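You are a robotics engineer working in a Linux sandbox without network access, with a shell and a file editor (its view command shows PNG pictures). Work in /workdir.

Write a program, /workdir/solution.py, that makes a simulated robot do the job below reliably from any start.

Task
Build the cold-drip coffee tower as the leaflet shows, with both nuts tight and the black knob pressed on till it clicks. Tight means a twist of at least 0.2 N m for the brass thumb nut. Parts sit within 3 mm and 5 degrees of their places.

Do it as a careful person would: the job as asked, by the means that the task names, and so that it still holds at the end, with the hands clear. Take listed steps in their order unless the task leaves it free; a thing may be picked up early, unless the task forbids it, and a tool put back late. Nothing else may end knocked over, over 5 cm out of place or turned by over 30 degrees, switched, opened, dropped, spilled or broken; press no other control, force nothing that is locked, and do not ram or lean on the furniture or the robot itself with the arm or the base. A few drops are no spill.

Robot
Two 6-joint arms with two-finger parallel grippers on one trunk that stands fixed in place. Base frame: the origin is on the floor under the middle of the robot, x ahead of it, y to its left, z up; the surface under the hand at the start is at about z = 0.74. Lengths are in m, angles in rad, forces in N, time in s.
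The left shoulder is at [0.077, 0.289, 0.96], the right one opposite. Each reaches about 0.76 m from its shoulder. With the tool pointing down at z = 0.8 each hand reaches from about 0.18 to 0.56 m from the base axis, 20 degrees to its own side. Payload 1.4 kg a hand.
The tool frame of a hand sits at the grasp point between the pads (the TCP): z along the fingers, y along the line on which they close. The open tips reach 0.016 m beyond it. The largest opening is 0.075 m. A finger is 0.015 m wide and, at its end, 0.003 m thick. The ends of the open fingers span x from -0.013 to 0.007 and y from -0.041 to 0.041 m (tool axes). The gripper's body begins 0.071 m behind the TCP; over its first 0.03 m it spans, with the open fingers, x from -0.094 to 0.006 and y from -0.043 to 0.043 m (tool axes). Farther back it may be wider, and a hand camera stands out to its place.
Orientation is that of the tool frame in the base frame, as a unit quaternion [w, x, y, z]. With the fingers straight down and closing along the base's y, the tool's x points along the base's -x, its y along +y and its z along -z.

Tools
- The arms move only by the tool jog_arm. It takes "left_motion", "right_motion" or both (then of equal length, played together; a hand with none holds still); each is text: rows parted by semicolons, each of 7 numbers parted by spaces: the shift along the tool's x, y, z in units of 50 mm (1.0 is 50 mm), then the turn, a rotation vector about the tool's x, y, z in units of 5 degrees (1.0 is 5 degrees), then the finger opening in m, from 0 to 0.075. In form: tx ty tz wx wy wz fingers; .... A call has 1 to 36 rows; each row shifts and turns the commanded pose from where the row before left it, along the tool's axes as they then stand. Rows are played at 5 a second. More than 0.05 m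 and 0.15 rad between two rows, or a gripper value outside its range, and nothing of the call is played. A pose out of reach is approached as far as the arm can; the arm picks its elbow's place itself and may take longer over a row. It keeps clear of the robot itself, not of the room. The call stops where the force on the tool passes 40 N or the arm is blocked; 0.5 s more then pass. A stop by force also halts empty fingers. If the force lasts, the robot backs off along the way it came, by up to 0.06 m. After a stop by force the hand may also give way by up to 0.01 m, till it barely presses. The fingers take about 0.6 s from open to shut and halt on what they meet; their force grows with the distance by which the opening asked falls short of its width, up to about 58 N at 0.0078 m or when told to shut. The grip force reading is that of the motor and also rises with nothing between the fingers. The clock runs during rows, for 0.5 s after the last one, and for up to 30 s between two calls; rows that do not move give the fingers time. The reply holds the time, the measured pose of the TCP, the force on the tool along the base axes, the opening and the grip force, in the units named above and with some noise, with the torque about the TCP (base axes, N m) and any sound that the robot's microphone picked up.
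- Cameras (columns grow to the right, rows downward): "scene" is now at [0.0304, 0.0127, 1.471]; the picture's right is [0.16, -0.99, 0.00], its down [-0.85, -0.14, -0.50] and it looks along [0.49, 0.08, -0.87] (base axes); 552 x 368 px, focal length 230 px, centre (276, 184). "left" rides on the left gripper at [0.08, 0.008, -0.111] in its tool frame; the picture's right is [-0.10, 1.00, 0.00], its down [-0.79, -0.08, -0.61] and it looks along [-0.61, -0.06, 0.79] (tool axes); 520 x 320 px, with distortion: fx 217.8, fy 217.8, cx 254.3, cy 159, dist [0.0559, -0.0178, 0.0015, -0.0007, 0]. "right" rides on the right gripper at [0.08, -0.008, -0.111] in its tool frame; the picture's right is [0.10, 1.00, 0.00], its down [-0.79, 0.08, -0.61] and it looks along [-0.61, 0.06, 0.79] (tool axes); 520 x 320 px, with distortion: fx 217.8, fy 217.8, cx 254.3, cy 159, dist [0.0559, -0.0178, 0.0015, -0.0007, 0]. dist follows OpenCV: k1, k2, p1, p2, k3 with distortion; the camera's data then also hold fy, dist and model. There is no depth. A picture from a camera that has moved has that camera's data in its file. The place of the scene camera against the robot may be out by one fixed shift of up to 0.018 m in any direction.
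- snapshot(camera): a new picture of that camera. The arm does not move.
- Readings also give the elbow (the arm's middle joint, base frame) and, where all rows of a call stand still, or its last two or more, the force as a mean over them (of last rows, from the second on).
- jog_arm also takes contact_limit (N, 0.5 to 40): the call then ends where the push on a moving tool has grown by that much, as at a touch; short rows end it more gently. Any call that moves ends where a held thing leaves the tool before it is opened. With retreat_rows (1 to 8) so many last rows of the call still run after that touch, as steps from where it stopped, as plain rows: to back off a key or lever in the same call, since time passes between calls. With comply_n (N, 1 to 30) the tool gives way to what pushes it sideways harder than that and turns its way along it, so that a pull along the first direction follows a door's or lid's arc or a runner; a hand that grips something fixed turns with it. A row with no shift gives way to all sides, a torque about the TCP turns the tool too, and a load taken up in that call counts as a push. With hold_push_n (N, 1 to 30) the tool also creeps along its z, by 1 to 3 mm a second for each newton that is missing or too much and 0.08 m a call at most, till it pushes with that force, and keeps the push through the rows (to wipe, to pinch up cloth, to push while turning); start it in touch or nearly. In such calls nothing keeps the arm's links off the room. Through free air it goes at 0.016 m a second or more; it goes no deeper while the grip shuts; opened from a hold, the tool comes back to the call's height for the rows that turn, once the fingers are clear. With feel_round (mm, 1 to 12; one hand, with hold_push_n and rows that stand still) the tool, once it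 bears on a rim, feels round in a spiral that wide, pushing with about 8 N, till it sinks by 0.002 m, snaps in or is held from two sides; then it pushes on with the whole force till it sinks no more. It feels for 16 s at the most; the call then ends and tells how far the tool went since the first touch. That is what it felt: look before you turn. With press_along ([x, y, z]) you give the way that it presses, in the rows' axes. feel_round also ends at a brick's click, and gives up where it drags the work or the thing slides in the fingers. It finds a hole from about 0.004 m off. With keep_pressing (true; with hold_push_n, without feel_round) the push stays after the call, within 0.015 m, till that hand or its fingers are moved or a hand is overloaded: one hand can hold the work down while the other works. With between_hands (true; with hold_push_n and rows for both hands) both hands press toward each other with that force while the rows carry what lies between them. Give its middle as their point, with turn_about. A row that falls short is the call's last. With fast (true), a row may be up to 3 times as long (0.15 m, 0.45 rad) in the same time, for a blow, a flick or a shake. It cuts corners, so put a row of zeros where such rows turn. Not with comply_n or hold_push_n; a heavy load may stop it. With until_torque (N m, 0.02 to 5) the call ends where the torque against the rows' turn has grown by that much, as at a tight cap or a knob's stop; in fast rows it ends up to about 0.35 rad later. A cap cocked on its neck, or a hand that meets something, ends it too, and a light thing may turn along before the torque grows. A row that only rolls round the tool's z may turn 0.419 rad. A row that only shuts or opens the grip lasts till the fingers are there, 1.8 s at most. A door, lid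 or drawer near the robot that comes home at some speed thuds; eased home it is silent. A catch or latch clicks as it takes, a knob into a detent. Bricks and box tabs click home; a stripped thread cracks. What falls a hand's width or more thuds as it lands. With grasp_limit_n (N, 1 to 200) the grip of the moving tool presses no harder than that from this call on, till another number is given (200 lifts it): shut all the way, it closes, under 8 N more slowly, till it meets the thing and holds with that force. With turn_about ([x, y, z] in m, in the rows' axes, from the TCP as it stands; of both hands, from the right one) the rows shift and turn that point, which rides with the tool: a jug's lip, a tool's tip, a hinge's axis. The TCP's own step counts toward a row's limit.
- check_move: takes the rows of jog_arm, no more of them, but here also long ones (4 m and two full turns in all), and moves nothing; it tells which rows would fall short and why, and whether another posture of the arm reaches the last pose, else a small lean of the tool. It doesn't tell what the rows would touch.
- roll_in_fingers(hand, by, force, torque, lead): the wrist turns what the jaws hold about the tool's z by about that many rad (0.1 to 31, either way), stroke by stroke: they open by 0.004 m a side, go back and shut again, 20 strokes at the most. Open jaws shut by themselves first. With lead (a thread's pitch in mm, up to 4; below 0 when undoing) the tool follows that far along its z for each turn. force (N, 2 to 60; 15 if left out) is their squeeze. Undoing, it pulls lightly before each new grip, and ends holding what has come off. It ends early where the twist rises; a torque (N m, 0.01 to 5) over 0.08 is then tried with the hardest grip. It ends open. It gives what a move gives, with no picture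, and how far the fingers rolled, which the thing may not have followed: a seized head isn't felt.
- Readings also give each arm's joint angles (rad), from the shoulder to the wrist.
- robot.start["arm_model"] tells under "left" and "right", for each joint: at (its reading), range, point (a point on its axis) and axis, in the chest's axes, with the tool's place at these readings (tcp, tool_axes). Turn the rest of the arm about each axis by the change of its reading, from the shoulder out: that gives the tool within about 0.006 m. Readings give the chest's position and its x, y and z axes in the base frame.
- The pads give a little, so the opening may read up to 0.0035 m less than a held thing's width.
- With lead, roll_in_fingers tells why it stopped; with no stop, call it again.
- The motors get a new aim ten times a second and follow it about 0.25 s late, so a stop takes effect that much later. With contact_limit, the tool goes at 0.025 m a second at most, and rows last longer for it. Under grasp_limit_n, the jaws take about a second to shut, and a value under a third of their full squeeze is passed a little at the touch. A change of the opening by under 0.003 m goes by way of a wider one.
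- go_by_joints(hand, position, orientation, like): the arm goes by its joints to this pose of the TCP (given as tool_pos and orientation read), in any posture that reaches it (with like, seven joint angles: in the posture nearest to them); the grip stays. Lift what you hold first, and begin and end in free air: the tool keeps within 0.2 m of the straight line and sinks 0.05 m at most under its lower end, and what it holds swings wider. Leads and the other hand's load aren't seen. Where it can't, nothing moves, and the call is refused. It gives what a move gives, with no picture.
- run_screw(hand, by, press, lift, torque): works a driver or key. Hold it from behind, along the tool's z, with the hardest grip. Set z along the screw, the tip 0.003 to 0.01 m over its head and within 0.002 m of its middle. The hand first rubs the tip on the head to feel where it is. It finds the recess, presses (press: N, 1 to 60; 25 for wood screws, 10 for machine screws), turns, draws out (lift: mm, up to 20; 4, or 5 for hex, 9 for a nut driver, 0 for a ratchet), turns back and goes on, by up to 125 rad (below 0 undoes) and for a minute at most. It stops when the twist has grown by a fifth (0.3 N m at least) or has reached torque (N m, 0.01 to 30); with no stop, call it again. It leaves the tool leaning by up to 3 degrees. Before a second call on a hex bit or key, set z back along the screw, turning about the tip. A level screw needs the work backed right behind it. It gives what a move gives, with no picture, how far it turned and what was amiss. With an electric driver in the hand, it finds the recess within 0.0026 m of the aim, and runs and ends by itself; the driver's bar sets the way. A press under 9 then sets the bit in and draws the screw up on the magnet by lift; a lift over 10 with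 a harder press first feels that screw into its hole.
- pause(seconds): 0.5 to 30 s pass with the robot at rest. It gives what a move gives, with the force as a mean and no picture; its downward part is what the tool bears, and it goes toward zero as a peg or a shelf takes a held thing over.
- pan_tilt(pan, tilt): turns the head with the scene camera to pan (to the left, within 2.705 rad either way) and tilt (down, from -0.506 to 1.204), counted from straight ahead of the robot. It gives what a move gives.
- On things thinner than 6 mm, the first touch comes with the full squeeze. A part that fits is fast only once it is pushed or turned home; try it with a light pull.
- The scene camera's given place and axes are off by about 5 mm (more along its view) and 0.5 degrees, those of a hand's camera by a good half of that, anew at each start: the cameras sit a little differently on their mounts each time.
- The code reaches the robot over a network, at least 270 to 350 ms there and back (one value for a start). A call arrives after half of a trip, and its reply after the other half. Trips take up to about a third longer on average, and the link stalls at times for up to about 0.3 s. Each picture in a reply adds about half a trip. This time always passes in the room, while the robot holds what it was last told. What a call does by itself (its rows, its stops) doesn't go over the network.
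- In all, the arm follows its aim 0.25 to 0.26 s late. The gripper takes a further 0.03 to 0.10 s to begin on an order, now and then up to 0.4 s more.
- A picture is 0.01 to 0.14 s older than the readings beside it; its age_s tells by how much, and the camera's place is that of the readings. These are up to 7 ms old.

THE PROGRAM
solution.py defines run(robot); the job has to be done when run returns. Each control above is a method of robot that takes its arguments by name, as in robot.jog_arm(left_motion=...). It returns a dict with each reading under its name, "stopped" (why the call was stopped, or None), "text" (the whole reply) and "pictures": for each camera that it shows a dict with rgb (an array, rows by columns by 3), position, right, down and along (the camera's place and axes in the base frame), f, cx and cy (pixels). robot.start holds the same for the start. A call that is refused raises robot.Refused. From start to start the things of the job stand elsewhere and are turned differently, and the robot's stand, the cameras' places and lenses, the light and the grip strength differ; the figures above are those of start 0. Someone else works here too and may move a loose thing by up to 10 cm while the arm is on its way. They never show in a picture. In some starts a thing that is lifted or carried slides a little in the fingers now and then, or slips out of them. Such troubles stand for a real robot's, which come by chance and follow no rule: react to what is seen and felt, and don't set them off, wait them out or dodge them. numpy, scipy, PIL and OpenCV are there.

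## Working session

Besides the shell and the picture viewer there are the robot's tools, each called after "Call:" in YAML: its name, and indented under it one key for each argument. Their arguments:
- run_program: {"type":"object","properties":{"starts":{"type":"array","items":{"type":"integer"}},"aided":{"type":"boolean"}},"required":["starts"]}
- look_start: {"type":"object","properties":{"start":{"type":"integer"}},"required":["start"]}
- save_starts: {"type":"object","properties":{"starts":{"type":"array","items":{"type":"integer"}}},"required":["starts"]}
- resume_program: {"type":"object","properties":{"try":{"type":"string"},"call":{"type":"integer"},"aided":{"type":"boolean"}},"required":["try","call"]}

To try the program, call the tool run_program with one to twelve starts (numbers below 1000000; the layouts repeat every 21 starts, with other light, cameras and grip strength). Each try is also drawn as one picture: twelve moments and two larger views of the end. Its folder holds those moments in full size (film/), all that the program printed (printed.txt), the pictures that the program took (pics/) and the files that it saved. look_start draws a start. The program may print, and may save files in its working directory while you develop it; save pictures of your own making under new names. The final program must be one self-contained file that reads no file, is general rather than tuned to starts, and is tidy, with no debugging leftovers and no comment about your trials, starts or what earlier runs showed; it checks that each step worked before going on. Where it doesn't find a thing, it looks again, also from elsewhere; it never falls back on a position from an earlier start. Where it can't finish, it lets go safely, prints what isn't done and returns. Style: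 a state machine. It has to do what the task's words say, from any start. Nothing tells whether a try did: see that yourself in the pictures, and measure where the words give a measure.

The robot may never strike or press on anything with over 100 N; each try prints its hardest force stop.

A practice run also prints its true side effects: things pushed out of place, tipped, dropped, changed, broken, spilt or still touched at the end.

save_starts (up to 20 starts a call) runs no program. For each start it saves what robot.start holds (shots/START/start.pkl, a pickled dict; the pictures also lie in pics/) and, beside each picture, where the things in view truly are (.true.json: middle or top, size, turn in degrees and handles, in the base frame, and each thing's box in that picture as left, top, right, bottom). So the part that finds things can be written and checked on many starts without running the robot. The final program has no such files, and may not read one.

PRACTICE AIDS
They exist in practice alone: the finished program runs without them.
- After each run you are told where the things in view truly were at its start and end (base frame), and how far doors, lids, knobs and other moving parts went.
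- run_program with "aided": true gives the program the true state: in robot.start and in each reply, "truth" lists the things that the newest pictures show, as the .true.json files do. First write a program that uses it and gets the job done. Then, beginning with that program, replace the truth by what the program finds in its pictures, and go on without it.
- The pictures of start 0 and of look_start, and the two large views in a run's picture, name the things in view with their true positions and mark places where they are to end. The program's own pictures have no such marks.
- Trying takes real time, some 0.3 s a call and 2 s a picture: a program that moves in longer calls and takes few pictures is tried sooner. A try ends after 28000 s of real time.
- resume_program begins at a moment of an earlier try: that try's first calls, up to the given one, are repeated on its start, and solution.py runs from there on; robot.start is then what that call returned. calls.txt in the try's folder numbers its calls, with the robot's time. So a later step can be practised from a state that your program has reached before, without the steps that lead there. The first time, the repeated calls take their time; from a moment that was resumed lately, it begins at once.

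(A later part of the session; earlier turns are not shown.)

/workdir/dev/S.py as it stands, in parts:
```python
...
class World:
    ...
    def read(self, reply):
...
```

```bash
cd /workdir; cat src/k_build.py
```

```text
# ---------------------------------------------------------------- the state machine

def tool_at(x, y, z, yaw, pitch):
    return Pose((x, y, z), aim(yaw * DEG, pitch * DEG))


PARKED = {"left": tool_at(0.28, 0.3, 1.08, -5, 30), "right": tool_at(0.3, -0.42, 1.07, 5, 25)}
SURVEY = [{"left": tool_at(0.36, 0.31, 1.1, -15, 25), "right": tool_at(0.36, -0.26, 1.1, 25, 25)},
          {"left": tool_at(0.24, 0.26, 0.99, -10, 3), "right": tool_at(0.24, -0.1, 1.0, 15, 0)},
          {"left": tool_at(0.32, 0.27, 1.02, -50, 15), "right": tool_at(0.32, -0.12, 1.02, 50, 15)}]
PATIENCE, TIME_LIMIT = 8, 3600
THREAD_LEAD, THREAD_LENGTH = 1.25 * MM, 0.008
TIGHT, ENOUGH = 0.32, 0.23
HEMMED = 0.055


class Builder:
    """Each state is a method that returns the next state."""

    def __init__(self, robot):
        self.robot, self.world = robot, World(robot.start)
        self.arms = {hand: Arm(robot, self.world, hand) for hand in SIDE}
        self.eyes, self.jobs, self.plan = Eyes(robot, self.world), leaflet_jobs(), None
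        self.failed, self.setbacks, self.surveys, self.replans, self.pecks, self.strokes = [], 0, 0, 0, 0, 0
        self.blocked = self.entered = False
        world = self.world
        for kind in PROBES:
            for _ in range(max(1, sum(job.kind == kind for job in self.jobs))):
                world.add(kind)
        self.base, rack = world.of_kind("base")[0], world.of_kind("rack")[0]
        for pillar, (x, y) in zip(world.of_kind("pillar"), PEGS):
            world.put(pillar, rack, Pose(np.array([x, y, RACK_TOP]) * MM), spread(4e-4, 1e-4, 4e-3, 1e-3))
        world.put(world.of_kind("needle")[0], rack, IN_SOCKET, spread(4e-4, 1e-4, 8e-3, 1e-3))

    def step(self, state):
        """Runs one state. Trouble leads to recovery; too much of it, or of time, to a safe end."""
        endings = {self.let_go: self.withdraw, self.withdraw: self.report, self.report: None}
        if self.world.time > TIME_LIMIT and state not in endings:
            return self.let_go
        try:
            return state()
        except Exception as trouble:
            print(f"Setback in state {state.__name__}: {trouble}")
            note("SETBACK", state.__name__, trouble, "" if isinstance(trouble, Trouble) else __import__("traceback").format_exc())
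            self.setbacks, self.blocked = self.setbacks + 1, isinstance(trouble, Blocked)
            self.failed += [self.plan] if self.plan else []
            return endings.get(state, self.recover if self.setbacks < PATIENCE + 3 else self.let_go)

    # -- who and where

    @property
    def job(self):
        return self.plan.job

    @property
    def body(self):
        return self.plan.body

    @property
    def arm(self):
        return self.arms[self.plan.hand]

    @property
    def helper(self):
        return self.arms[OTHER[self.plan.hand]]

    @property
    def point(self):
        return self.world.pose(self.body).p

    def seat(self, job=None):
        """Where a job's part belongs: as near to its place on the base as the part that hosts it allows."""
        job = job or self.job
        if job.spot:
            return job.spot
        seat = self.world.pose(self.base) @ Pose(job.place)
        for host in [other.body for other in self.jobs if other.name == job.host and other.body]:
            astray = (self.world.pose(host).p - seat.p) * [1, 1, 0]
            seat = seat.shifted(unit(astray) * max(norm(astray) - job.play, 0))
        return seat

    def offset(self):
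        """The part's place against its seat."""
        return self.point - self.seat().p

    def level(self):
        tipped = np.sin(self.body.pose.tilt) * min(max(radius_of(self.body), height_of(self.body) / 2), 0.04)
        return -0.005 < self.offset()[2] < 0.0025 and tipped < 0.003

    def seated(self):
        """A part without play is kept in its place by what it sits in, so its height tells the most."""
        return self.job.fast and self.level() and norm(self.offset()[:2]) < (0.0026 if self.job.play else 0.0045)

    def landing(self):
        """Below what height above its seat the held part, or the fingertips, must have come down on the right thing."""
        grip = self.job.grip
        if not self.job.entry:
            return 0.004
        low = grip.tips * MM - lowest_tip(self.body.pose.inverse()) if grip.drop else 0
        return grip.drop + np.clip(low, 0, 0.002) + 0.0015

    def loose_jobs(self):
        """The finished jobs whose parts a touch can shift."""
        return [job for job in self.jobs if job.done and (job.play or job.kind in ("needle", "lid", "knob"))]

    def strayed(self):
        """A finished job whose part is off the tower's axis and can still be reached."""
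        for job in self.loose_jobs():
            if job.play and job.visits < 2 and norm(job.body.pose.p[:2]) > (0.0018 if job.grip.pads else 0.0022):
                plan, world = job.plan, self.world
                room = Room(world, plan.hand, [other.body for other in self.loose_jobs()], alone=True)
                tools = plan.tool(Pose(world.pose(job.body).p), np.array([plan.leave_yaw]))
                covered = job.kind == "filter" and any(other.done for other in self.jobs if other.kind == "dish")
                stages = [(Hand(world, plan.hand, job.grip.width + 0.004), steps_up(0.03), True)]
                if not covered and np.isfinite(column_costs(room, tools, stages)[0]):
                    return job
        return None

    def taking(self, height=0.0):
        """The tool's pose at this height above its hold on the part."""
        return self.plan.tool(stance(self.world.pose(self.body)), self.plan.take_yaw).shifted(height * UP)

    def riders(self, host):
        """The finished jobs whose parts ride on this job's part."""
        return [rider for job in self.jobs if job.done and job.host == host.name for rider in [job] + self.riders(job)]

    def clearing(self, tool=None):
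        """How far the tool rises from its hold until the fingertips are well above the part and what rides on it."""
        bodies = [self.body] + [job.body for job in self.riders(self.job)]
        return max(clearing_height(body, self.world.pose(body), tool or self.taking()) for body in bodies)

    def carrying(self, height):
        """The tool's pose that holds the part upright at this height above its seat."""
        seat, held = self.seat(), self.body.pose
        R = turn(2, self.plan.leave_yaw) @ self.plan.hold.R
        R = rot(self.plan.righting * np.cross(R @ held.R[:, 2], seat.R[:, 2])) @ R
        if not self.body.round:
            R = turn(2, wrap(seat.yaw - Pose(R=R @ held.R).yaw, np.pi)) @ R
        return Pose(seat.p + height * seat.R[:, 2] - R @ held.p, R)

    def suit(self):
        """Suits the tool's heading and lean at the seat to how the part has come to lie in the fingers."""
        plan, seat, options = self.plan, self.seat(), [(1e3, 0, self.plan.leave_yaw)]
        yaws = np.array([plan.leave_yaw])
        if self.body.round and not plan.sweep:
            yaws = seat.yaw + 3 * DEG * (round((plan.leave_yaw - seat.yaw) / (3 * DEG)) + np.arange(-4, 5))
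        for plan.righting in (1, 0.5, 0):
            tool = self.carrying(0)
            take = Take(self.body, plan.hand, plan.pitch, Pose(seat.p, turn(2, plan.leave_yaw)).inverse() @ tool, None, None)
            costs = leave_costs(self.world, take, self.job, seat, yaws) + 10 * (yaws - plan.leave_yaw) ** 2
            options += [(cost + ((tool @ self.body.pose).tilt / DEG) ** 2, plan.righting, yaw) for cost, yaw in zip(costs, yaws)]
            if costs.min() < 1:
                break
        _, plan.righting, plan.leave_yaw = min(options)
        note("suit", min(options)[0], plan.righting, plan.leave_yaw / DEG)

    # -- small moves

    def go(self, arm, goal, short_of=0.0):
        """Travels to a pose; the other arm makes way if it has to."""
        other = self.arms[OTHER[arm.hand]]
        rest = arm.travel(goal, short_of) or other.travel(PARKED[other.hand]) and arm.travel(goal, short_of)
        if rest is None:
            raise Trouble(f"no clear route for the {arm.hand} arm")
        return rest

    def park(self, arm):
        if way(arm.tool, PARKED[arm.hand]) > 0.03:
            self.go(arm, PARKED[arm.hand])

    def look(self):
        self.eyes.look(self.helper.hand, self.arm.hand)

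    def touched(self):
        """Allows for the tower and the held part having been shifted by a touch."""
        if not self.job.spot:
            self.world.loosen(self.base, spread(0.0014, 0, 0, 0.012))
            for job in self.loose_jobs():
                self.world.loosen(job.body, spread(0.0007, 0, 0, 0))
        if self.arm.held:
            self.world.loosen(self.body, SLIDE)

    def watch(self, *ways, elsewhere=False):
        """Sends the other hand's camera to where it sees the seat, clear of the work there."""
        job, plan, seat = self.job, self.plan, self.seat()
        mouth = seat.p + UP * (job.entry + np.linspace(-0.02, 0.03, 11))[:, None]
        ways = [plan.tool(Pose(seat.p + height * UP), plan.leave_yaw) for height in (job.entry, 0)] + [*ways]
        if plan.sweep:
            ways += list(plan.tool(Pose(seat.p), plan.leave_yaw + plan.sweep * np.linspace(-1, 1, 6)))
        if self.helper.opening < OPEN and way(self.helper.tool, PARKED[self.helper.hand]) < 0.03:
            self.helper.fingers(OPEN)
        for pose in watching_poses(self.world, self.helper.hand, mouth, ways, elsewhere)[:9:4]:
            if self.helper.visit(pose):
                break

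    def close_in(self):
        """Comes down on the part from just above it and grips it."""
        arm, grip, body = self.arm, self.job.grip, self.body
        arm.glide(self.taking(self.clearing() - 0.005), self.taking(0.0015), pace=0.005)
        for _ in range(5):
            miss = self.taking().p - arm.tool.p
            note("grasp miss", miss / MM)
            if norm(miss[:2]) < 0.0015 and abs(miss[2]) < 0.001:
                break
            arm.drive([arm.q + arm.trim(arm.tool.p, miss)])
        arm.fingers(grip.shut, grip.force)
        note("width", arm.width / MM, arm.reading("grasp_force"))
        if abs(arm.width - grip.width) > 0.005:
            raise Trouble(f"the fingers did not close on the {body.kind}")
        held = arm.tool.inverse() @ self.world.pose(body)
        held.p[1] = 0
        self.world.put(body, arm.hand, held, IN_HAND)
        arm.friction.forget(0.005)
        self.entered, self.pecks, body.lost_at = False, 0, None

    def widest(self, tool):
        """How far the fingers can open around the part at this pose, and above it, without meeting anything else."""
        grip, room = self.job.grip, Room(self.world, self.arm.hand, [self.body] + [job.body for job in self.loose_jobs()])
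        if grip.inside:
            return grip.opening

        def gap(opening):
            return room.gap(tool.shifted(np.outer(steps_up(0.03), UP)), Hand(self.world, room.hand, opening), True).min()

        least = 1.2 * MM if grip.width > HEMMED else min(gap(grip.release) - 0.3 * MM, 2 * MM)
        return next((opening for opening in np.arange(grip.opening, grip.release, -0.002) if gap(opening) > least), grip.release)

    def lift_off(self):
        """Raises the fingers off the part; where their roots stick between the rods, they are narrowed a little."""
        arm = self.arm
        goal = arm.tool.shifted(self.clearing(arm.tool) * UP)
        for _ in range(4 * (arm.width > HEMMED)):
            try:
                return arm.drive(arm.line(goal, pace=0.004), leeway=0.009)
            except Blocked:
                note("STUCK", arm.opening / MM, arm.width / MM, (goal.p - arm.tool.p) / MM)
                arm.narrow()
        arm.glide(goal, pace=0.004)

    def hand_over(self, height):
        """From now on the part belongs to the tower or the table, at this height above its seat."""
        body, job = self.body, self.job
        parent, astray = None if job.spot else self.base, self.offset() * [1, 1, 0]
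        pose = Pose(self.seat().p + unit(astray) * min(norm(astray), 0.003) + height * UP, turn(2, self.world.pose(body).yaw))
        sigma = spread(0.002, 2e-4, 1e-3, 0.01) if job.spot else spread(0.0015, 0.002, 0.04, 0.01)
        self.world.put(body, parent, self.world.pose(parent).inverse() @ pose, sigma)
        self.arm.friction.forget(0.005)
        job.body = body

    # -- states: finding and choosing

    def survey(self):
        """Seeks the parts whose place is unknown, from several places, and from others each time."""
        eyes, world, views, seen = self.eyes, self.world, [], {}
        sought, first = [body for body in world.bodies if not body.known], not self.base.known
        for arm in self.arms.values():
            arm.anchor()
            if not first:
                self.park(arm)
                arm.fingers(OPEN)
        for poses in SURVEY:
            for hand, arm in self.arms.items():
                arm.visit(poses[hand].shifted(world.rng.uniform(-0.06, 0.06, 3) * [1, 1, 0] * bool(self.surveys)))
            new = [eyes.picture(camera) for camera in ([*SIDE] if views else ["scene", *SIDE])]
            if first and not views:
                eyes.seek(new[:1], first)
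            eyes.study(new)
            views += new
            for body in sought:
                seen[body] = seen.get(body, []) + eyes.seen.get(body, [])
        for body in sought:
            body.known = body.known and fit_of(seen[body]) >= 0.5
        eyes.seek(views, first)
        self.surveys += 1
        return self.choose

    def choose(self):
        """Plans the next step of the leaflet, unless a part that is already on needs to be set right."""
        self.plan = None
        if self.setbacks >= PATIENCE:
            return self.let_go
        job = self.strayed()
        if job:
            note("STRAYED", job.name, job.body.pose.p / MM)
            job.done, job.body.built, job.visits, self.plan = False, False, job.visits + 1, job.plan
            self.park(self.helper)
            return self.revisit
        job = next((job for job in self.jobs if not job.done), None)
        if job is None:
            return self.withdraw
        parts = [body for body in self.world.present() if body.kind == job.kind and not body.built]
        if len(parts) < sum(other.kind == job.kind and not other.done for other in self.jobs) and (not parts or self.setbacks < 2):
            self.setbacks += 1
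            return self.survey
        self.plan = best_plan(self.world, job, self.seat(job), parts, self.failed) if self.base.known else None
        if self.plan is None:
            self.setbacks += 2
            return self.survey
        note("PLAN", self.job.name, self.plan.hand, round(self.plan.pitch / DEG), self.plan.take_cost, self.plan.cost, round(self.plan.take_yaw / DEG), round(self.plan.leave_yaw / DEG), round(self.plan.sweep / DEG))
        self.park(self.helper)
        return self.approach
< truncated lines 304-405 >
...alse
        if self.pecks % 2 == 0:
            self.watch(elsewhere=True)
            self.touched()
        return self.align

    def lower(self):
        """Lets the part down to its seat, stirring it where it catches; a short way down a rod it may slide alone."""
        arm = self.arm
        arm.press(arm.line(self.carrying(0.006), self.carrying(0.002), pace=0.007), self.point, [0, 0, 0], rest=2)
        note("lower", self.offset() / MM, arm.reading("wrist_force"))
        for force in (2.0, 3.0, 4.5):
            goal = self.carrying(max(self.offset()[2] - 0.006, 0))
            stir = 0.0015 * turn(2, np.arange(1, 17) * np.pi / 4)[..., 0] if force > 2 else np.zeros((2, 3))
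            arm.press(arm.readings(goal.shifted(stir)), self.point, -force * UP)
            note("lower2", self.offset() / MM, arm.reading("wrist_force"))
            if self.offset()[2] < (0.013 if self.job.on_rods else 0.002):
                return self.centre
            self.touched()
        self.look()
        return self.release if self.offset()[2] < min(0.015, self.job.entry - 0.01) else self.peck

    def centre(self):
        """Brings a part that has play in its seat to the middle of it."""
        if self.job.play:
            self.look()
            for _ in range(5):
                miss = -self.offset() * [1, 1, 0]
                note("centre", self.offset() / MM)
                if norm(miss) < 0.0008:
                    break
                self.arm.drive([self.arm.q + self.arm.trim(self.point, miss + max(0.0005 - self.offset()[2], 0) * UP)])
        return self.release

    def release(self):
        """Opens the fingers as far as there is room, and lifts them off the part."""
        arm, body, job = self.arm, self.body, self.job
        hold = arm.tool.inverse() @ self.world.pose(body)
        arm.fingers(self.widest(arm.tool))
        note("release", arm.opening / MM, arm.width / MM)
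        if arm.held:
            self.hand_over(0)
        self.touched()
        self.lift_off()
        if job.grip.width > 0.04 and Room(self.world, arm.hand, [body]).gap(stack([arm.tool]), arm.shape())[0] < 0.008:
            arm.fingers(0.02)
            if arm.width > job.grip.width - 0.005:
                self.world.put(body, arm.hand, hold, IN_HAND)
                job.body = None
                arm.fingers(job.grip.shut, job.grip.force)
                raise Trouble(f"the {job.name} has come up with the fingers")
        return self.check

    def check(self):
        """Looks whether the part sits at its place."""
        body, job, eyes = self.body, self.job, self.eyes
        self.look()
        if job.spot:
            return self.choose
        for other in [job] + self.loose_jobs():
            if eyes.amiss(other.body):
                eyes.refit(other.body)
        note("CHECK", job.name, eyes.fit(body), (body.pose.p - job.place) / MM, body.pose.tilt / DEG, eyes.fit(*self.world.family(self.base)))
        if (eyes.amiss(body) and eyes.fit(body) < 0.25) if body.lost_at is None else (eyes.fit(body) or 0) < 0.45:
            body.known, job.body, body.lost_at = False, None, self.point + job.clear * UP
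            raise Trouble(f"the {job.name} is not at its place")
        job.doubtful = not self.seated()
        if not job.fast or job.doubtful and self.setbacks < 3:
            raise Trouble(f"the {job.name} does not sit right")
        job.done, job.plan, body.built, self.setbacks = True, self.plan, True, 0
        print(f"{job.name}: seated at {self.world.time:.0f} s, {norm(body.pose.p - job.place) / MM:.1f} mm"
              f" and {body.pose.tilt / DEG:.1f} degrees from its place")
        middle = body.pose.outward(height_of(body) / 2 * UP[None])[0] - job.place
        share = 1 if job in self.loose_jobs() else 0.3
        self.world.put(body, self.base, Pose(job.place + share * middle * [1, 1, 0], turn(2, body.pose.yaw)),
                       spread(6e-4, 3e-4, 2e-3, 4e-3))
        return self.choose

    # -- states: the nuts and the knob

    def swing(self):
        """The hand's angle about the nut's rod, from the middle of its sweep."""
        return wrap((self.arm.tool @ self.plan.hold.inverse()).yaw - self.plan.leave_yaw)

    def on_arc(self, angles):
        """Joint readings around the nut; the fingers reach deeper down it while it is still high."""
        frame = Pose(self.seat().p + max(self.offset()[2] - 0.0025, 0.001) * UP)
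        return self.arm.readings(self.plan.tool(frame, self.plan.leave_yaw + angles))

    def arc(self, end, pace=0.11):
        """Joint readings that swing the hand about the nut's rod to this angle, starting and ending gently."""
        angles = np.linspace(self.swing(), end, 40)
        steps = np.maximum(abs(np.diff(self.on_arc(angles), axis=0)).max(1), 0.8 * abs(np.diff(angles)))
        rows = np.arange(int(steps.sum() / pace) + 3) + 0.5
        shares = np.cumsum(np.minimum(np.minimum(rows, rows[::-1]), 2.5))
        return self.on_arc(np.interp(shares / shares[-1] * steps.sum(), np.r_[0, np.cumsum(steps)], angles))

    def thread(self):
        """Lets the nut down to the start of the thread."""
        arm = self.arm
        arm.press(arm.line(self.carrying(self.offset()[2] - 0.002), pace=0.003), self.point, -2 * UP)
        self.look()
        height = self.offset()[2]
        note("thread", self.offset() / MM, self.plan.sweep / DEG)
        if height > THREAD_LENGTH + 0.004:
            return self.peck
        arm.fingers(NUT_SPAN)
        self.hand_over(height)
        self.world.put(self.body, self.base, Pose(self.job.place + height * UP), spread(3e-4, 0.002, 0.01, 1e-3))
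        self.strokes = 0
        return self.wind

    def look_at_nut(self):
        self.touched()
        self.world.loosen(self.body, spread(2e-4, 6e-4, 0.004, 0))
        self.look()
        note("LOOK", self.strokes, self.eyes.fit(self.body), self.offset() / MM, self.world.pose(self.base).p[:2] / MM, self.world.pose(self.base).yaw / DEG)

    def wind(self):
        """One stroke with a light grip: back with the fingers open, then on with the nut until it resists."""
        arm, body, sweep = self.arm, self.body, self.plan.sweep
        arm.drive(self.arc(sweep, pace=0.13), NUT_SPAN)
        arm.anchor()
        if self.strokes % 3 == 0 or self.offset()[2] < 0.0018 and self.strokes % 2:
            self.look_at_nut()
        height, self.strokes = self.offset()[2], self.strokes + 1
        if self.strokes * sweep > 45:
            raise Trouble("the nut does not go down")
        near = height < 0.002
        options = {"grasp_limit_n": 16, "until_torque": 0.1} if near else {"grasp_limit_n": 8}
        push = 1.5 * (height > 0.006) + 0.7 * near
        try:
            free = arm.press(self.arc(-sweep, pace=0.08 if near else 0.11), self.point, -push * UP, rest=1, opening=0, **options)
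        except Slipped:
            note("slipped")
            return self.tighten
        note("stroke", free, arm.reading("torque")[2] * 100, self.swing() / DEG, arm.width / MM)
        if abs(arm.width - self.job.grip.width) > 0.005:
            raise Trouble("the fingers missed the nut")
        body.pose = body.pose.shifted(-min(THREAD_LEAD * (sweep - self.swing()) / (2 * np.pi), max(height, 0)) * UP)
        return self.wind if free and (height > 0.001 or self.strokes % 3) else self.tighten

    def twist_on(self, angle, load):
        """Turns the hand a little about the rod against a load; tells the wrist's twist and what load the joints' lag shows."""
        arm, q = self.arm, self.arm.q
        ahead = np.diff(self.on_arc(self.swing() + np.array([0.05, -0.05])), axis=0)[0] / 0.1
        push = arm.load(self.point, -3 * UP * arm.gripping, -load * UP)
        arm.play([arm.friction.aim(q + angle * ahead, np.sign(ahead) * (abs(ahead) > 0.1)) + push] * 2)
        note("TW", load, self.swing() / DEG, arm.reading("torque") * 100, arm.reading("wrist_force"), ahead * 10, (arm.q - q) / MM, arm.width / MM)
        return arm.reading("torque")[2], np.clip(load + STIFFNESS * (q + angle * ahead - arm.q) @ ahead, 0, 0.65)

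    def tighten(self):
        """Turns the nut on with a firm grip until the wrist's twist is well over what it reads with open fingers."""
        arm, job, span = self.arm, self.job, min(0.5, self.plan.sweep)
        arm.fingers(NUT_SPAN)
        arm.anchor()
        arm.drive(self.arc(span + 0.1))
        self.look_at_nut()
        tare = np.clip(np.mean([self.twist_on(0.025, 0)[0] for _ in range(4)][1:]), 0.05, 0.25)
        arm.fingers(0, 45)
        met, twist, load, strained = [(tare, 0.1)] * 2, 0, 0.1, 0
        while not job.fast and len(met) < 60 and self.swing() > -span:
            if abs(arm.width - job.grip.width) > 0.005:
                raise Trouble("the fingers missed the nut")
            before = self.swing()
            met.append(self.twist_on(0.035 if twist < 0.12 else 0.02, load))
            twist, load = np.mean(met[-3:], 0) - [tare, 0]
            strained += (before - self.swing()) * (twist > ENOUGH)
            job.fast = twist > TIGHT or twist > ENOUGH and strained > 0.25
        note("TARE", tare)
        if job.fast:
            print(f"{job.name}: tightened with {twist:.2f} N m")
        arm.fingers(NUT_SPAN)
        self.look_at_nut()
        return self.release if job.fast else self.wind

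    def click(self):
        """Presses the knob on, harder and harder, until it clicks."""
        arm = self.arm
        home = arm.line(self.carrying(0.002), pace=0.003)[-1]
        for force in (3, 6, 10, 14, 19):
            if not arm.clicked:
                arm.play([arm.friction.aim(home) + arm.load(self.point, -force * UP)] * 3)
                note("CLICK", force, self.offset() / MM, arm.reading("wrist_force"))
        arm.play([arm.friction.aim(arm.q)] * 2)
        self.touched()
        if not arm.clicked:
            self.world.loosen(self.body, 2 * SLIDE)
            self.look()
        self.job.fast = arm.clicked or self.offset()[2] < 0.001
        print("knob: " + ("clicked" if arm.clicked else "no click was heard"))
        return self.release if self.job.fast else self.peck

    # -- states: after a setback, and at the end

    def recover(self):
        """Finds out what the hands still hold, and goes on from there."""
        for arm in self.arms.values():
            arm.anchor()
        if self.plan is None:
            return self.choose
        arm, body, job = self.arm, self.body, self.job
        if self.blocked:
            self.world.loosen(self.base, spread(0.004, 0, 0, 0.04))
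            self.look()
        over_seat = self.entered or norm(self.offset()[:2]) < 0.008
        if arm.held and arm.gripping:
            self.world.loosen(body, 3 * SLIDE)
            if over_seat and self.offset()[2] < job.clear + 0.004:
                arm.glide(arm.tool.shifted((job.clear + 0.01 - self.offset()[2]) * UP))
            return self.put_down if self.blocked or self.failed.count(self.plan) > 1 or self.setbacks >= PATIENCE else self.carry
        if arm.held:
            body.lost_at = self.point
            if over_seat:
                self.hand_over(np.clip(self.offset()[2], 0, THREAD_LENGTH) * (job.kind == "nut"))
            else:
                self.world.put(body, None, self.world.pose(body), IN_HAND)
                body.known = False
        elif self.blocked and arm.width > HEMMED and arm.opening > HEMMED:
            arm.narrow()
        elif arm.gripping:
            arm.fingers(job.grip.opening if job.grip.inside else min(arm.width + 0.008, OPEN))
        return self.revisit if job.body and self.setbacks < PATIENCE else self.choose

    def revisit(self):
        """Comes back to a part that is on the tower but not yet as it should be."""
        arm, job = self.arm, self.job
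        self.plan.take_yaw, self.strokes = self.plan.leave_yaw, 0
        self.go(arm, self.taking(self.clearing() + 0.004))
        self.watch()
        self.touched()
        self.world.loosen(self.body, spread(0.002, 0.003, 0.05, 0))
        self.look()
        note("revisit", self.eyes.fit(self.body), self.offset() / MM, self.body.pose.tilt / DEG)
        if job.spot or self.eyes.amiss(self.body) or self.seated() and (not job.play or norm(self.offset()[:2]) < 0.0014):
            return self.check
        if job.kind == "nut":
            arm.fingers(NUT_SPAN)
            arm.glide(self.taking())
            return self.wind
        level = job.fast and self.level()
        arm.fingers(self.widest(self.taking()))
        self.close_in()
        job.body, self.entered = None, level
        return self.centre if level and job.play else self.peck

    def put_down(self):
        """Sets the held part on a free spot, so that it can be taken another way."""
        plan, yaw = self.plan, (self.arm.tool @ self.plan.hold.inverse()).yaw
        take = Take(self.body, plan.hand, plan.pitch, plan.hold, np.array([yaw]), np.zeros(1))
        options = aside_plans(self.world, self.body, [take], plan.origin)
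        if not options:
            raise Trouble(f"there is no room to put the {self.body.kind} down")
        tried = [other.job.spot.p for other in self.failed if other.job.spot]
        self.plan = min(options, key=lambda option: option.cost + 10 * sum(norm(option.job.spot.p - p) < 0.02 for p in tried))
        self.plan.origin = plan.origin
        self.park(self.helper)
        return self.carry

    def let_go(self):
        """Lowers whatever a hand still holds until it bears on something, and leaves it there."""
        for arm in self.arms.values():
            if arm.gripping:
                arm.anchor()
                down = arm.tool.shifted(min(TABLE_Z + 0.016 - arm.tool.p[2], 0) * UP)
                if arm.held:
                    arm.play(arm.aims(arm.line(down, pace=0.005))[0], contact_limit=5)
                    self.world.put(arm.held, None, self.world.pose(arm.held), IN_HAND)
                arm.fingers(0.004 if arm.opening > arm.width else min(arm.width + 0.012, OPEN))
        return self.withdraw

    def withdraw(self):
        """Takes both hands clear and has a last look at the tower."""
        for arm in self.arms.values():
            self.park(arm)
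        self.eyes.look("scene", *SIDE)
        return self.report

    def report(self):
        undone = [job.name for job in self.jobs if not job.done or job.doubtful or job.play and norm(job.body.pose.p[:2]) > 0.003]
        note("FINAL", *[(job.name, job.body.pose.p[:2] / MM) for job in self.loose_jobs()])
        if undone:
            print("Not done: " + ", ".join(undone))
        elif self.eyes.amiss(*self.world.family(self.base)):
            print("All parts were seated, but the last pictures do not show the tower as it should be.")
        else:
            print("The tower is built, both nuts are tight and the knob is pressed home.")


def run(robot):
    builder = Builder(robot)
    state = builder.survey
    while state:
        state = builder.step(state)
```

```bash
cd /workdir; sed -n 300,410p src/k_build.py
```

```text
            return self.survey
        note("PLAN", self.job.name, self.plan.hand, round(self.plan.pitch / DEG), self.plan.take_cost, self.plan.cost, round(self.plan.take_yaw / DEG), round(self.plan.leave_yaw / DEG), round(self.plan.sweep / DEG))
        self.park(self.helper)
        return self.approach

    # -- states: taking a part to its seat

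    def approach(self):
        """Looks at the part from well above, then from just over it."""
        arm, eyes, body = self.arm, self.eyes, self.body
        self.go(arm, lookout(self.world, arm.hand, self.taking(self.clearing() + 0.004)))
        arm.anchor()
        arm.fingers(self.job.grip.opening)
        eyes.moved, settled = [], self.replans >= 3
        eyes.look(arm.hand, "scene")
        if (settled or not eyes.moved) and not eyes.amiss(body):
            self.go(arm, self.taking(self.clearing() + 0.004))
            eyes.look(arm.hand)
        note("approach", eyes.fit(body))
        self.replans = self.replans + 1 if eyes.moved and not settled else 0
        if self.replans:
            return self.choose
        if eyes.amiss(body) and (body.parent is None or eyes.fit(body) < 0.25):
            body.known, body.decoys = False, body.decoys[-1:] + [self.point]
            raise Trouble(f"the {body.kind} is not where it was")
        return self.grasp

    def grasp(self):
        """Takes the part and lifts it, a little away from the wall if it stands by it."""
        table, pose = self.world.table, self.world.pose(self.body)
        if pose.p[2] < TABLE_Z + 0.003 and not lying(pose):
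            self.plan.origin = standing(*pose.p[:2], pose.yaw)
        self.close_in()
        away = max(radius_of(self.body) + 0.005 - table.wall_gap(self.point), 0) * self.body.round
        self.arm.glide(self.arm.tool.shifted(self.job.grip.lift * UP - min(away, 0.005) * table.pose.R[:, 1]))
        return self.carry

    def carry(self):
        """Brings the part near its seat, looks how it lies in the fingers, and takes it over the seat."""
        arm, hover = self.arm, self.job.clear + HOVER
        self.suit()
        rest = self.go(arm, self.carrying(hover), short_of=0.012)
        self.watch(*rest[::len(rest.p) // 3 + 1])
        self.world.loosen(self.body, SLIDE)
        self.look()
        note("carry", self.eyes.fit(self.body), self.offset() / MM, self.body.pose.p / MM, self.world.pose(self.body).tilt / DEG)
        self.suit()
        if way(arm.tool, self.carrying(hover)) > 0.008:
            self.go(arm, self.carrying(hover))
            self.world.loosen(self.body, SLIDE)
        self.entered, self.pecks = False, 0
        return self.align

    def align(self):
        """Sets the wrist so that a dip of the shoulder alone takes the part through the mouth of its seat."""
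        arm, job = self.arm, self.job
        for _ in range(2):
            arm.glide(self.carrying(job.entry + 0.005), pace=0.004)
            self.look()
            if way(arm.tool, self.carrying(self.offset()[2])) < 0.007 and norm(self.offset()[:2]) < 0.003:
                break
            self.suit()
        aside = turn(2, 2.4 * self.pecks)[:, 0] * 0.0008 * max(self.pecks - 1, 0) ** 0.6
        for _ in range(8):
            swing = None if self.body.round else wrap(self.seat().yaw - self.world.pose(self.body).yaw, np.pi)
            steps = arm.trim(self.point, job.entry * UP - self.offset() + aside, swing)
            dip = jacobian(arm.hand, arm.q, self.point)[2, 1]
            height = -steps[1] * dip
            note("align", self.eyes.fit(self.body), self.offset() / MM, self.world.pose(self.body).tilt / DEG, steps / MM,
                 self.world.doubt(self.body, self.base, self.point) / MM)
            steps[1] = 0 if 0.002 < height < 0.008 else (0.004 - height) / dip
            steps[abs(steps) < [0, 0, 0, 0.0025, 0.0028, 0.006]] = 0
            if not steps.any():
                break
            arm.drive([arm.q + steps])
        return self.enter

    def enter(self):
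        """Dips the part into the mouth of its seat; where it lands on the rim instead, it is aimed anew."""
        arm, job = self.arm, self.job
        dip = jacobian(arm.hand, arm.q, self.point)[2, 1]
        step = (job.entry - 0.004 - self.offset()[2]) / dip * np.eye(6)[1]
        arm.heard = ""
        arm.press(arm.q + np.outer(np.arange(1, 6) / 5, step), self.point, [0, 0, 0], rest=1)
        note("enter", self.offset() / MM - [0, 0, job.entry / MM], arm.reading("wrist_force"))
        depth = max(job.entry - 0.008, 0)
        for force in (1.5, 3.0):
            if self.offset()[2] < depth + job.grip.drop + 0.0015 and (depth or force > 2):
                break
            arm.press(arm.line(self.carrying(depth), pace=0.003), self.point, -force * UP)
            note("press", self.offset() / MM - [0, 0, job.entry / MM], arm.reading("wrist_force"))
        self.touched()
        self.entered = self.offset()[2] < max(job.entry - (0.005 if job.entry > 0.015 else 0.0025), self.landing())
        if not self.entered and not (job.kind == "knob" and arm.clicked):
            return self.peck
        if not job.fast:
            return self.thread if job.kind == "nut" else self.click
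        return self.lower if depth else self.centre

    def peck(self):
        """Lifts the part off the rim for another try, now and then seen from another side."""
        self.pecks += 1
        if self.pecks > 6:
            raise Trouble(f"the {self.job.name} does not go in")
        self.arm.glide(self.arm.tool.shifted(max(self.job.entry + 0.005 - self.offset()[2], 0.005) * UP))
        self.entered = False
        if self.pecks % 2 == 0:
            self.watch(elsewhere=True)
            self.touched()
        return self.align
```

```bash
cd /workdir; cat src/h_arm.py; cat dev/harness.py; cat dev/build.py
```

```text
# ---------------------------------------------------------------- driving an arm

STIFFNESS = np.array([80.0, 80, 80, 10, 10, 10])
LEAD = np.array([0, 0, 0, 0.7, 0.7, 0.7])
OPEN = 0.075


class Friction:
    """Learns for each joint the middle and the half width of the band in which its aim does not move it."""

    def __init__(self, hand):
        self.hand, self.x = hand, np.c_[[0, -2, -3, -1, 0, 0], [8, 18, 16, 15, 13.5, 13.5]] * 1e-3
        self.P = np.tile(np.diag([0.004, 0.002]) ** 2, (6, 1, 1))

    def drag(self, q):
        """The band of the shoulder and of the elbow widens with the weight that they bear."""
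        return np.array([1, 0.33, 0.42, 1, 1, 1]) + np.array([0, 0.12, 0.115, 0, 0, 0]) * abs(gravity_torque(self.hand, q))

    def aim(self, q, sense=0):
        return q + self.x[:, 0] + sense * self.drag(q) * self.x[:, 1]

    def forget(self, middle):
        self.P[:, 0, 0] += np.square(middle)
        self.P[:, 1, 1] += np.square(middle / 5)

    def learn(self, q, sense, short):
        """Takes in how far the joints stopped short after going in this sense."""
        H = np.c_[abs(sense), sense * self.drag(q)]
        PH = np.einsum("nij,nj->ni", self.P, H)
        gain = PH / ((H * PH).sum(1, keepdims=True) + 0.0027 ** 2)
        self.x += gain * np.clip(short, -0.02, 0.02)[:, None]
        self.P -= gain[:, :, None] * PH[:, None, :]


class Arm:
    """Takes one arm through true poses of its tool, aiming each joint ahead by what its friction holds back."""

    def __init__(self, robot, world, hand):
        self.robot, self.world, self.hand = robot, world, hand
        self.command, self.friction = self.q, Friction(hand)
        self.opening, self.reply, self.heard = OPEN, robot.start, ""

    @property
    def q(self):
        return self.world.arms[self.hand].q

    @property
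    def tool(self):
        return self.world.tool(self.hand)

    @property
    def width(self):
        return self.world.arms[self.hand].opening

    @property
    def held(self):
        return next((body for body in self.world.present() if body.parent == self.hand), None)

    @property
    def gripping(self):
        """Whether something halts the fingers short of the opening asked."""
        return abs(self.width - self.opening) > 0.0035

    @property
    def clicked(self):
        return "snap" in self.heard or "click" in self.heard

    def reading(self, name):
        return np.array(self.reply[f"{self.hand}_{name}"])

    def shape(self, opening=None):
        return Hand(self.world, self.hand, self.width if opening is None else opening, self.held)

    def play(self, aims, opening=None, **options):
        """Sends joint aims as rows, after first setting a new opening with the joints at ease.

        Tells whether they ran to their end, which only a torque or a touch asked for may prevent.
        """
        rows, openings = [], [self.opening] * len(aims)
        if opening is not None:
            aims, openings = [self.friction.aim(self.q)] * 2 + aims, [self.opening] + [opening] * (len(aims) + 1)
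        for aim_, opening in zip(aims, openings):
            before, after = forward(self.hand, self.command), forward(self.hand, aim_)
            count = int(max(norm(after.p - before.p) / 0.048, norm(rotvec(before.R.T @ after.R)) / 0.145)) + 1
            for pose in blend(before, after, np.arange(1, count + 1) / count):
                step = before.inverse() @ pose
                rows.append(" ".join(f"{x:.6f}" for x in (*step.p / 0.05, *rotvec(step.R) / (5 * DEG), opening)))
                before = pose
            self.command = aim_
        self.opening = openings[-1]
        for first in range(0, len(rows), 36):
            self.reply = self.robot.jog_arm(**{self.hand + "_motion": ";".join(rows[first:first + 36])}, **options)
            self.world.read(self.reply)
            self.heard += "".join(self.reply["text"].partition("heard:")[1:])
            if self.reply["stopped"]:
                self.command = self.q
                if "left the tool" in self.reply["stopped"]:
                    raise Slipped(f"the {self.hand} hand has lost its hold")
                if "until_torque" in options or "contact_limit" in options:
                    return False
                raise Blocked(f"the {self.hand} arm {self.reply['stopped']}")
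            if "out of reach" in self.reply["text"]:
                self.anchor()
                raise Trouble(f"the {self.hand} arm fell short")
            if self.held and self.opening == GRIPS[self.held.kind].shut and not self.gripping:
                raise Trouble(f"the {self.held.kind} has left the fingers")
        return True

    def anchor(self):
        """Sets the commanded pose outright, since rows only add to it."""
        self.command = self.q
        tool = forward(self.hand, self.q)
        try:
            self.reply = self.robot.go_by_joints(
                hand=self.hand, position=tool.p.tolist(), like=np.insert(self.q, 2, 0).tolist(),
                orientation=np.roll(Rotation.from_matrix(tool.R).as_quat(), 1).tolist())
        except self.robot.Refused:
            return
        self.world.read(self.reply)

    def aims(self, path):
        """Aims that draw the joints along a path of readings, and the sense in which each joint went last."""
        path = np.asarray(path)
        path = path + LEAD * np.diff(path, axis=0, append=path[-1:])
        at, sense, out = self.q, np.zeros(6), []
        for q in path:
            moves = (abs(q - at) > 0.0012) | ((q - at) * sense > 0)
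            sense, at = np.where(moves, np.sign(q - at), sense), np.where(moves, q, at)
            out.append(self.friction.aim(at, sense))
        return out, sense, at

    def drive(self, path, opening=None, leeway=0.018):
        """Follows joint readings through free air, one a row, and leaves the joints at ease."""
        self.friction.forget(0.0006 + 0.008 * min(norm(path[-1] - self.q), 0.8))
        aims, sense, end = self.aims(path)
        self.play(aims + [aims[-1]] * 2 + [self.friction.aim(end)], opening)
        note("DRIVE", self.hand, self.held and self.held.kind, *sense.astype(int), *(aims[-1] - self.q) / MM, *(end - self.q) / MM, *self.q)
        if way(forward(self.hand, end), forward(self.hand, self.q)) > leeway:
            raise Blocked(f"the {self.hand} arm is held back")
        self.friction.learn(self.q, sense, end - self.q)

    def press(self, path, point, force, rest=3, **options):
        """Follows joint readings while a force at a point builds up."""
        aims, load = self.aims(path)[0], self.load(point, force)
        return self.play([aim_ + load * min((i + 1) / 3, 1) for i, aim_ in enumerate(aims + aims[-1:] * rest)], **options)

    def load(self, point, force, torque=(0, 0, 0)):
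        """The joints' offsets that exert a force at a point and a torque."""
        return jacobian(self.hand, self.q, point).T @ np.r_[force, torque] / STIFFNESS

    def readings(self, poses):
        path = self.world.readings_for(self.hand, poses)
        if joint_room(path).min() < -0.1:
            raise Trouble(f"the {self.hand} arm cannot reach that far")
        return path

    def line(self, *poses, pace=0.006):
        """Joint readings along straight ways through the poses, pace metres apart."""
        corners = [self.tool, *poses]
        return self.readings(join([blend(a, b, np.linspace(0, 1, int(way(a, b) / pace) + 2)[1:])
                                   for a, b in zip(corners, corners[1:])]))

    def glide(self, *poses, pace=0.006):
        self.drive(self.line(*poses, pace=pace))

    def trim(self, point, shift, swing=None):
        """Steps of the shoulder and the wrist alone that shift a point, and perhaps swing the tool about the vertical."""
        joints, rows = ([1, 3, 4], [0, 1, 2]) if swing is None else ([1, 3, 4, 5], [0, 1, 2, 5])
        J, steps = jacobian(self.hand, self.q, point)[np.ix_(rows, joints)], np.zeros(6)
        steps[joints] = np.linalg.solve(J.T @ J + 1e-4 * np.eye(len(joints)), J.T @ np.r_[shift, swing or 0][:len(rows)])
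        return steps

    def visit(self, goal):
        """Goes to the pose if there is ample room at it and a route to it; tells whether it did."""
        return Room(self.world, self.hand).gap(stack([goal]), self.shape())[0] > 0.015 and bool(self.travel(goal))

    def travel(self, goal, short_of=0.0):
        """Goes to the pose by a clear route, slowing down at corners and where it is narrow.

        It halts where the clearance falls below short_of for good, and gives the poses that are left;
        None if there is no route.
        """
        room, hand = Room(self.world, self.hand), self.shape()
        corners = room.route(self.tool, goal, hand)
        if corners is None:
            return None
        rows = []
        for a, b in zip(corners, corners[1:]):
            shares = np.linspace(0, 1, int(way(a, b) / 0.005) + 2)
            gap = room.gap(blend(a, b, shares), hand)
            gap = np.min([np.roll(np.pad(gap, 3, "edge"), shift)[3:-3] for shift in range(-3, 4)], 0)
            pace = np.minimum(np.clip(1.1 * gap, 0.006, 0.03), 0.008 + 0.6 * way(a, b) * np.minimum(shares, 1 - shares))
            time = np.r_[0, np.cumsum(np.diff(shares) * way(a, b) / pace[1:])]
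            rows.append(blend(a, b, np.interp(np.linspace(0, time[-1], int(time[-1]) + 2)[1:], time, shares)))
        rows = join(rows)
        last = max(np.nonzero(room.gap(rows, hand) >= short_of)[0], default=0) if short_of else len(rows.p) - 1
        self.drive(self.readings(rows[:last + 1]))
        return rows[last:]

    def narrow(self):
        """Has the fingers close a little during the next move."""
        self.opening = min(self.opening, self.width) - 0.0008

    def fingers(self, opening, force=None):
        """Sets the opening with the joints at ease."""
        options = {} if force is None else {"grasp_limit_n": force}
        self.play([], opening, **options)
        for _ in range(2):
            if force is None and abs(self.width - opening) > 0.0006:
                self.play([self.command] * 2)
        if force is None and self.width < opening - 0.0015:
            self.narrow()


import pickle, time, traceback, os, sys
np.set_printoptions(precision=1, suppress=True, linewidth=200)
class Tap:
    def __init__(s, robot):
        s.t0 = time.time()
        s.r, s.start, s.Refused, s.calls, s.time, s.rec = robot, robot.start, robot.Refused, 0, 0, [('start', {}, robot.start)]
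    def __getattr__(s, name):
        f = getattr(s.r, name)
        def g(**kw):
            if s.time > 3900 or time.time() - s.t0 > 4800: raise SystemExit('dev guard')
            r = f(**kw); s.calls += 1; s.time = r.get('time', s.time)
            s.rec.append((name, kw, {k: v for k, v in r.items() if k != 'pictures'}))
            if 'text' in r and name != 'snapshot':
                odd = [l for l in r['text'].split('\n') if not l.startswith(('left_', 'right_', 'time', 'chest', 'head', 'left joints', 'right joints'))]
                odd = [l for l in odd if not l.startswith(('stops so far', 'stopped in'))]
                if odd: note('REPLY', odd)
            return r
        return g
TAP = None
def note(*words):
    f = lambda w: '%.2f' % w if isinstance(w, (float, np.floating)) else str(w)
    with open('drive.txt' if words[0] == 'DRIVE' else 'log.txt', 'a') as out: out.write('%d %.0f ' % (TAP.calls, TAP.time) + ' '.join(map(f, words)) + '\n')
_see = World.see
def see(w, v, only=None):
    res = _see(w, v, only)
    if only: return res
    dots = {}
    for b, s in res.items(): dots[(b.kind, b.slot)] = (v.project(w.pose(b).outward(s.X)).astype(np.float32), s.fit)
    os.makedirs('see', exist_ok=True)
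    pickle.dump((v.camera, cv2.imencode('.png', v.rgb)[1], dots), open('see/%04d_%s.pkl' % (v.number, v.camera), 'wb'))
    return res
World.see = see
_view = World.view
def view(w, camera, picture):
    v = _view(w, camera, picture); v.number = TAP.calls; v.picture = picture; return v
World.view = view
def dump(b, state):
    e = b.eyes; keep = b.robot, e.views, e.seen; b.robot = e.robot = None; e.views, e.seen = [], {}
    for a in b.arms.values(): a.robot = None; a.reply = {k: v for k, v in a.reply.items() if k not in ('pictures', 'truth')}
    os.makedirs('state', exist_ok=True)
    import io
    class P(pickle.Pickler):
        def persistent_id(s, o):
            if isinstance(o, type) and o.__name__ in globals() and globals()[o.__name__] is o and o.__module__ == __name__: return ('c', o.__name__)
            if isinstance(o, list) and o and hasattr(o[0], 'solid'):
                for k, v in SHAPES.items():
                    if v is o: return ('s', k)
            if isinstance(o, Grip): return ('g', next(k for k, v in GRIPS.items() if v is o)) if o in GRIPS.values() else None
    P(open('state/%04d_%s.pkl' % (TAP.calls, state), 'wb')).dump(b)
    b.robot, e.views, e.seen = keep; e.robot = b.robot
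    for a in b.arms.values(): a.robot = b.robot
def load(path, robot):
    class U(pickle.Unpickler):
        def persistent_load(s, i): return {'c': globals(), 's': SHAPES, 'g': GRIPS}[i[0]][i[1]]
    b = U(open(path, 'rb')).load(); b.robot = b.eyes.robot = robot
    for a in b.arms.values(): a.robot = robot
    for a in b.world.arms.values():
        f = Joints('left' if a is b.world.arms['left'] else 'right')
        for x, y in zip(a.fingers + [a.palm], f.fingers + [f.palm]): x.pieces = y.pieces
    for job, new in zip(b.jobs, leaflet_jobs()): job.__dict__.update({**new.__dict__, **{k: v for k, v in job.__dict__.items() if k not in ('place', 'entry', 'grip', 'host')}})
    return b
def begin(robot):
    global TAP
    TAP = Tap(robot)
    if RESUME:
        import glob
        path = sorted(glob.glob('/workdir/runs/%s/state/%04d_%s.pkl' % RESUME))[0]; TAP.calls = RESUME[1]
        b = load(path, TAP); return b, getattr(b, path[:-4].split('/')[-1][5:])
    b = Builder(TAP); return b, b.survey
def run(robot):
    b, state = begin(robot); t = time.time()
    try:
        state = PREPARE(b) or state
        while state:
            if state.__name__ != 'wind' or b.strokes % 6 == 0: dump(b, state.__name__)
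            if UNTIL(b, state.__name__): break
            state = b.step(state) if hasattr(b, 'step') else state()
    except (Exception, SystemExit):
        dump(b, 'failed'); note(traceback.format_exc()); print(traceback.format_exc().split('\n')[-2][:200])
    finally:
        note('END real %.0f cpu %.0f' % (time.time() - t, time.process_time())); pickle.dump(TAP.rec[1:], open('rec.pkl', 'wb'))
RESUME = None
UNTIL = lambda b, state: False
PREPARE = lambda b: None
import glob,sys
def source(upto='z'):
    return ''.join(open(f).read() for f in sorted(glob.glob('/workdir/src/[a-z]_*.py')) if f.split('/')[-1][0]<=upto)
def lib(upto='z'):
    open('/workdir/dev/S.py','w').write(source(upto))
if __name__=='__main__':
    lib()
    if len(sys.argv)>1:
        open('/workdir/solution.py','w').write(source()+''.join(open(f).read() for f in sys.argv[1:] if f!='-'))
```

```bash
cd /workdir; cat dev/mock.py; cat dev/st.py; cat dev/x.py
```

```text
import sys, pickle, time, traceback
import S, data
from S import *
np.set_printoptions(precision=1, suppress=True, linewidth=200)
class Refused(Exception): pass
class Mock:
    Refused = Refused
    def __init__(s, start, seed):
        s.start = start; s.rng = np.random.default_rng(seed); s.time = 0; s.calls = 0
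        s.q = {h: np.delete(start[h + '_joint angles'], 2) for h in SIDE}
        s.cmd = {h: forward(h, s.q[h]) for h in SIDE}; s.open = {h: .075 for h in SIDE}; s.fr = {h: Friction(h) for h in SIDE}
        s.worst = {}; s.clicks = 0; s.state = ''; s.times = {}
    def reply(s, stopped=None, text=''):
        s.calls += 1
        r = {'stopped': stopped, 'text': text, 'time': s.time}
        for h in SIDE:
            r[h + '_joint angles'] = np.insert(s.q[h], 2, 0); r[h + '_tool_pos'] = forward(h, s.q[h]).p; r[h + '_opening'] = s.open[h]
            r[h + '_wrist_force'] = r[h + '_torque'] = np.zeros(3); r[h + '_grasp_force'] = 0.
        return r
    def tick(s, t): s.time += t; s.times[s.state] = s.times.get(s.state, 0) + t
    def go_by_joints(s, hand, **k):
        s.cmd[hand] = forward(hand, s.q[hand]); s.tick(1.5); return s.reply()
    def jog_arm(s, **k):
        h = 'left' if 'left_motion' in k else 'right'; b = s.b; w = b.world; qs = []; stopped = None; text = ''
        rows = np.array([[float(x) for x in r.split()] for r in k[h + '_motion'].split(';')])
        assert len(rows) <= 36 and (norm(rows[:, :3]) <= 1).all() and (norm(rows[:, 3:6]) * 5 * DEG <= .15).all() and np.isfinite(rows).all()
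        assert (rows[:, 6] >= 0).all() and (rows[:, 6] <= .075).all(), rows[:, 6]
        ops = []
        for i, r in enumerate(rows):
            s.cmd[h] = s.cmd[h] @ Pose(r[:3] * .05, rot(r[3:6] * 5 * DEG)); c = inverse(h, s.cmd[h]); f = s.fr[h]
            if joint_room(c).min() < -0.02: text = 'out of reach'
            mid = c - f.x[:, 0]; band = f.drag(s.q[h]) * f.x[:, 1]
            s.q[h] = s.q[h] + (np.clip(s.q[h], mid - band, mid + band) - s.q[h]) * (0.6 if s.state == 'tighten' and getattr(s, 'grip', None) else 1); o = r[6]
            if b.plan and b.plan.hand == h and s.state in ('grasp', 'wind', 'tighten', 'revisit') and o == b.job.grip.shut: s.grip = (h, b.job.grip)
            if getattr(s, 'grip', None) and s.grip[0] == h:
                if o == s.grip[1].shut: o = s.grip[1].width
                else: s.grip = None
            s.open[h] = o; qs.append(s.q[h]); ops.append(o); s.tick(.2)
            if 'until_torque' in k and i > 6 and b.offset()[2] < 3e-4: stopped = 'torque'; s.cmd[h] = forward(h, s.q[h]); break
            if 'contact_limit' in k and i > 3: stopped = 'touch'; s.cmd[h] = forward(h, s.q[h]); break
        s.tick(.9)
        if s.state == 'click':
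            s.clicks += 1; text += 'heard: snap' * (s.clicks > 2)
        landing = s.state not in ('approach', 'carry', 'choose', 'withdraw', 'survey', 'put_down', 'revisit') or (b.plan and b.plan.hand != h and False)
        room = Room(w, h, [b.body] if b.plan and b.plan.hand == h and landing else []); room.joint_margin = -.2
        g = room.gap(w.tool(h, np.array(qs)), Hand(w, h, ops[-1], b.arms[h].held), bool(landing and b.plan and b.plan.hand == h)).min()
        if s.state != 'wind' and g < (-.001 if landing else 0): s.worst[(b.job.name if b.plan else '', s.state, h[0])] = min(g, s.worst.get((b.job.name if b.plan else '', s.state, h[0]), 1))
        return s.reply(stopped, text)
def stub(b, robot, tilt):
    e = b.eyes
    def look(*c):
        robot.tick(1.0 * len(c))
        for body in b.world.present():
            if body.parent in SIDE and not getattr(body, 'tilted', 0):
                body.tilted = 1; g = GRIPS[body.kind]; r = robot.rng
                c = np.array([0, 0, .008]); R = rot(np.array([r.normal() * .008, r.normal() * tilt, r.normal() * .008]))
                body.pose = Pose(c - R @ c + r.normal(size=3) * [.001, 0, .0007], R) @ body.pose
            elif body.parent not in SIDE: body.tilted = 0
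        e.views, e.seen = [], {}
    e.look = look; e.fit = lambda *b: .8
def world(s):
    old = pickle.load(open(f'../tmp/w{s}.pkl', 'rb')); start = data.survey(s)[0][2]
    return old, start
def make(s, tilt=.04):
    old, start = world(s); robot = Mock(start, s); b = Builder(robot); robot.b = b; w = b.world
    w.x, w.P, w.table = old.x, old.P, old.table
    for k in set(x.kind for x in w.bodies):
        for new, o in zip(w.of_kind(k), old.of_kind(k)):
            new.known = o.known
            if new.parent is None: new.pose = o.pose
    stub(b, robot, tilt); return b, robot
def play(s, loud=False, prepare=None, hook=None):
    b, robot = make(s); out = []; t = time.time()
    def note(*a):
        f = lambda w: '%.2f' % w if isinstance(w, (float, np.floating)) else str(w)
        if loud and a[0] != 'DRIVE': print('%.0f' % robot.time, robot.state, *map(f, a), flush=True)
        if a[0] in ('SETBACK', 'STRAYED') or a[0] == 'PLAN' and ('aside' in a[1] or a[5] > 9) or a[0] == 'suit' and a[1] > 25: out.append('[%s %s]' % (b.job.name if b.plan else '', ' '.join(map(f, a))))
    S.note = note
    def survey():
        out.append('SURVEY'); return b.choose
    survey.__name__ = 'survey'; b.survey = survey
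    if prepare: prepare(b)
    state = b.choose
    try:
        while state:
            robot.state = state.__name__
            if hook: hook(b, robot)
            state = b.step(state)
            if robot.time > 6000: out.append('ENDLESS'); break
    except Exception: traceback.print_exc()
    print('==', s, 'cpu %.0f sim %.0f' % (time.time() - t, robot.time), *out, {' '.join(k): round(v / MM, 1) for k, v in robot.worst.items()}, flush=True)
    if loud: print({k: round(v) for k, v in robot.times.items()})
    return b, robot
if __name__ == '__main__':
    S.Arm.load = lambda s, *a: np.zeros(6)
    loud = 'v' in sys.argv
    for s in [int(a) for a in sys.argv[1:] if a != 'v']: play(s, loud)
"""offline loading of state dumps"""
import S,pickle,glob,time
from S import *
np.set_printoptions(precision=2,suppress=True,linewidth=200)
def load(run,call,state='*'):
    path=sorted(glob.glob('/workdir/runs/%s*/state/%04d_%s.pkl'%(run,call,state)))[0]
    class U(pickle.Unpickler):
        def persistent_load(s,i): return {'c':vars(S),'s':SHAPES,'g':GRIPS}[i[0]][i[1]]
    b=U(open(path,'rb')).load()
    return b
```

```bash
cd /workdir/dev; python3 - <<'E'
s=open('mock.py').read()
s=s.replace("r[h + '_wrist_force'] = r[h + '_torque'] = np.zeros(3);","r[h + '_wrist_force'] = np.zeros(3); r[h + '_torque'] = np.array([0, 0, .12 + .4 * bool(s.state == 'tighten' and getattr(s, 'grip', None))]);")
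open('mock.py','w').write(s)
E
python3 build.py; (OMP_NUM_THREADS=1 timeout 400 python3 mock.py 4 > ../tmp/m4.txt 2>&1 &) ; OMP_NUM_THREADS=1 timeout 400 python3 mock.py 20 > ../tmp/m20.txt 2>&1; sleep 15; tail -5 ../tmp/m4.txt ../tmp/m20.txt
```

```text
tail: option used in invalid context -- 5
```

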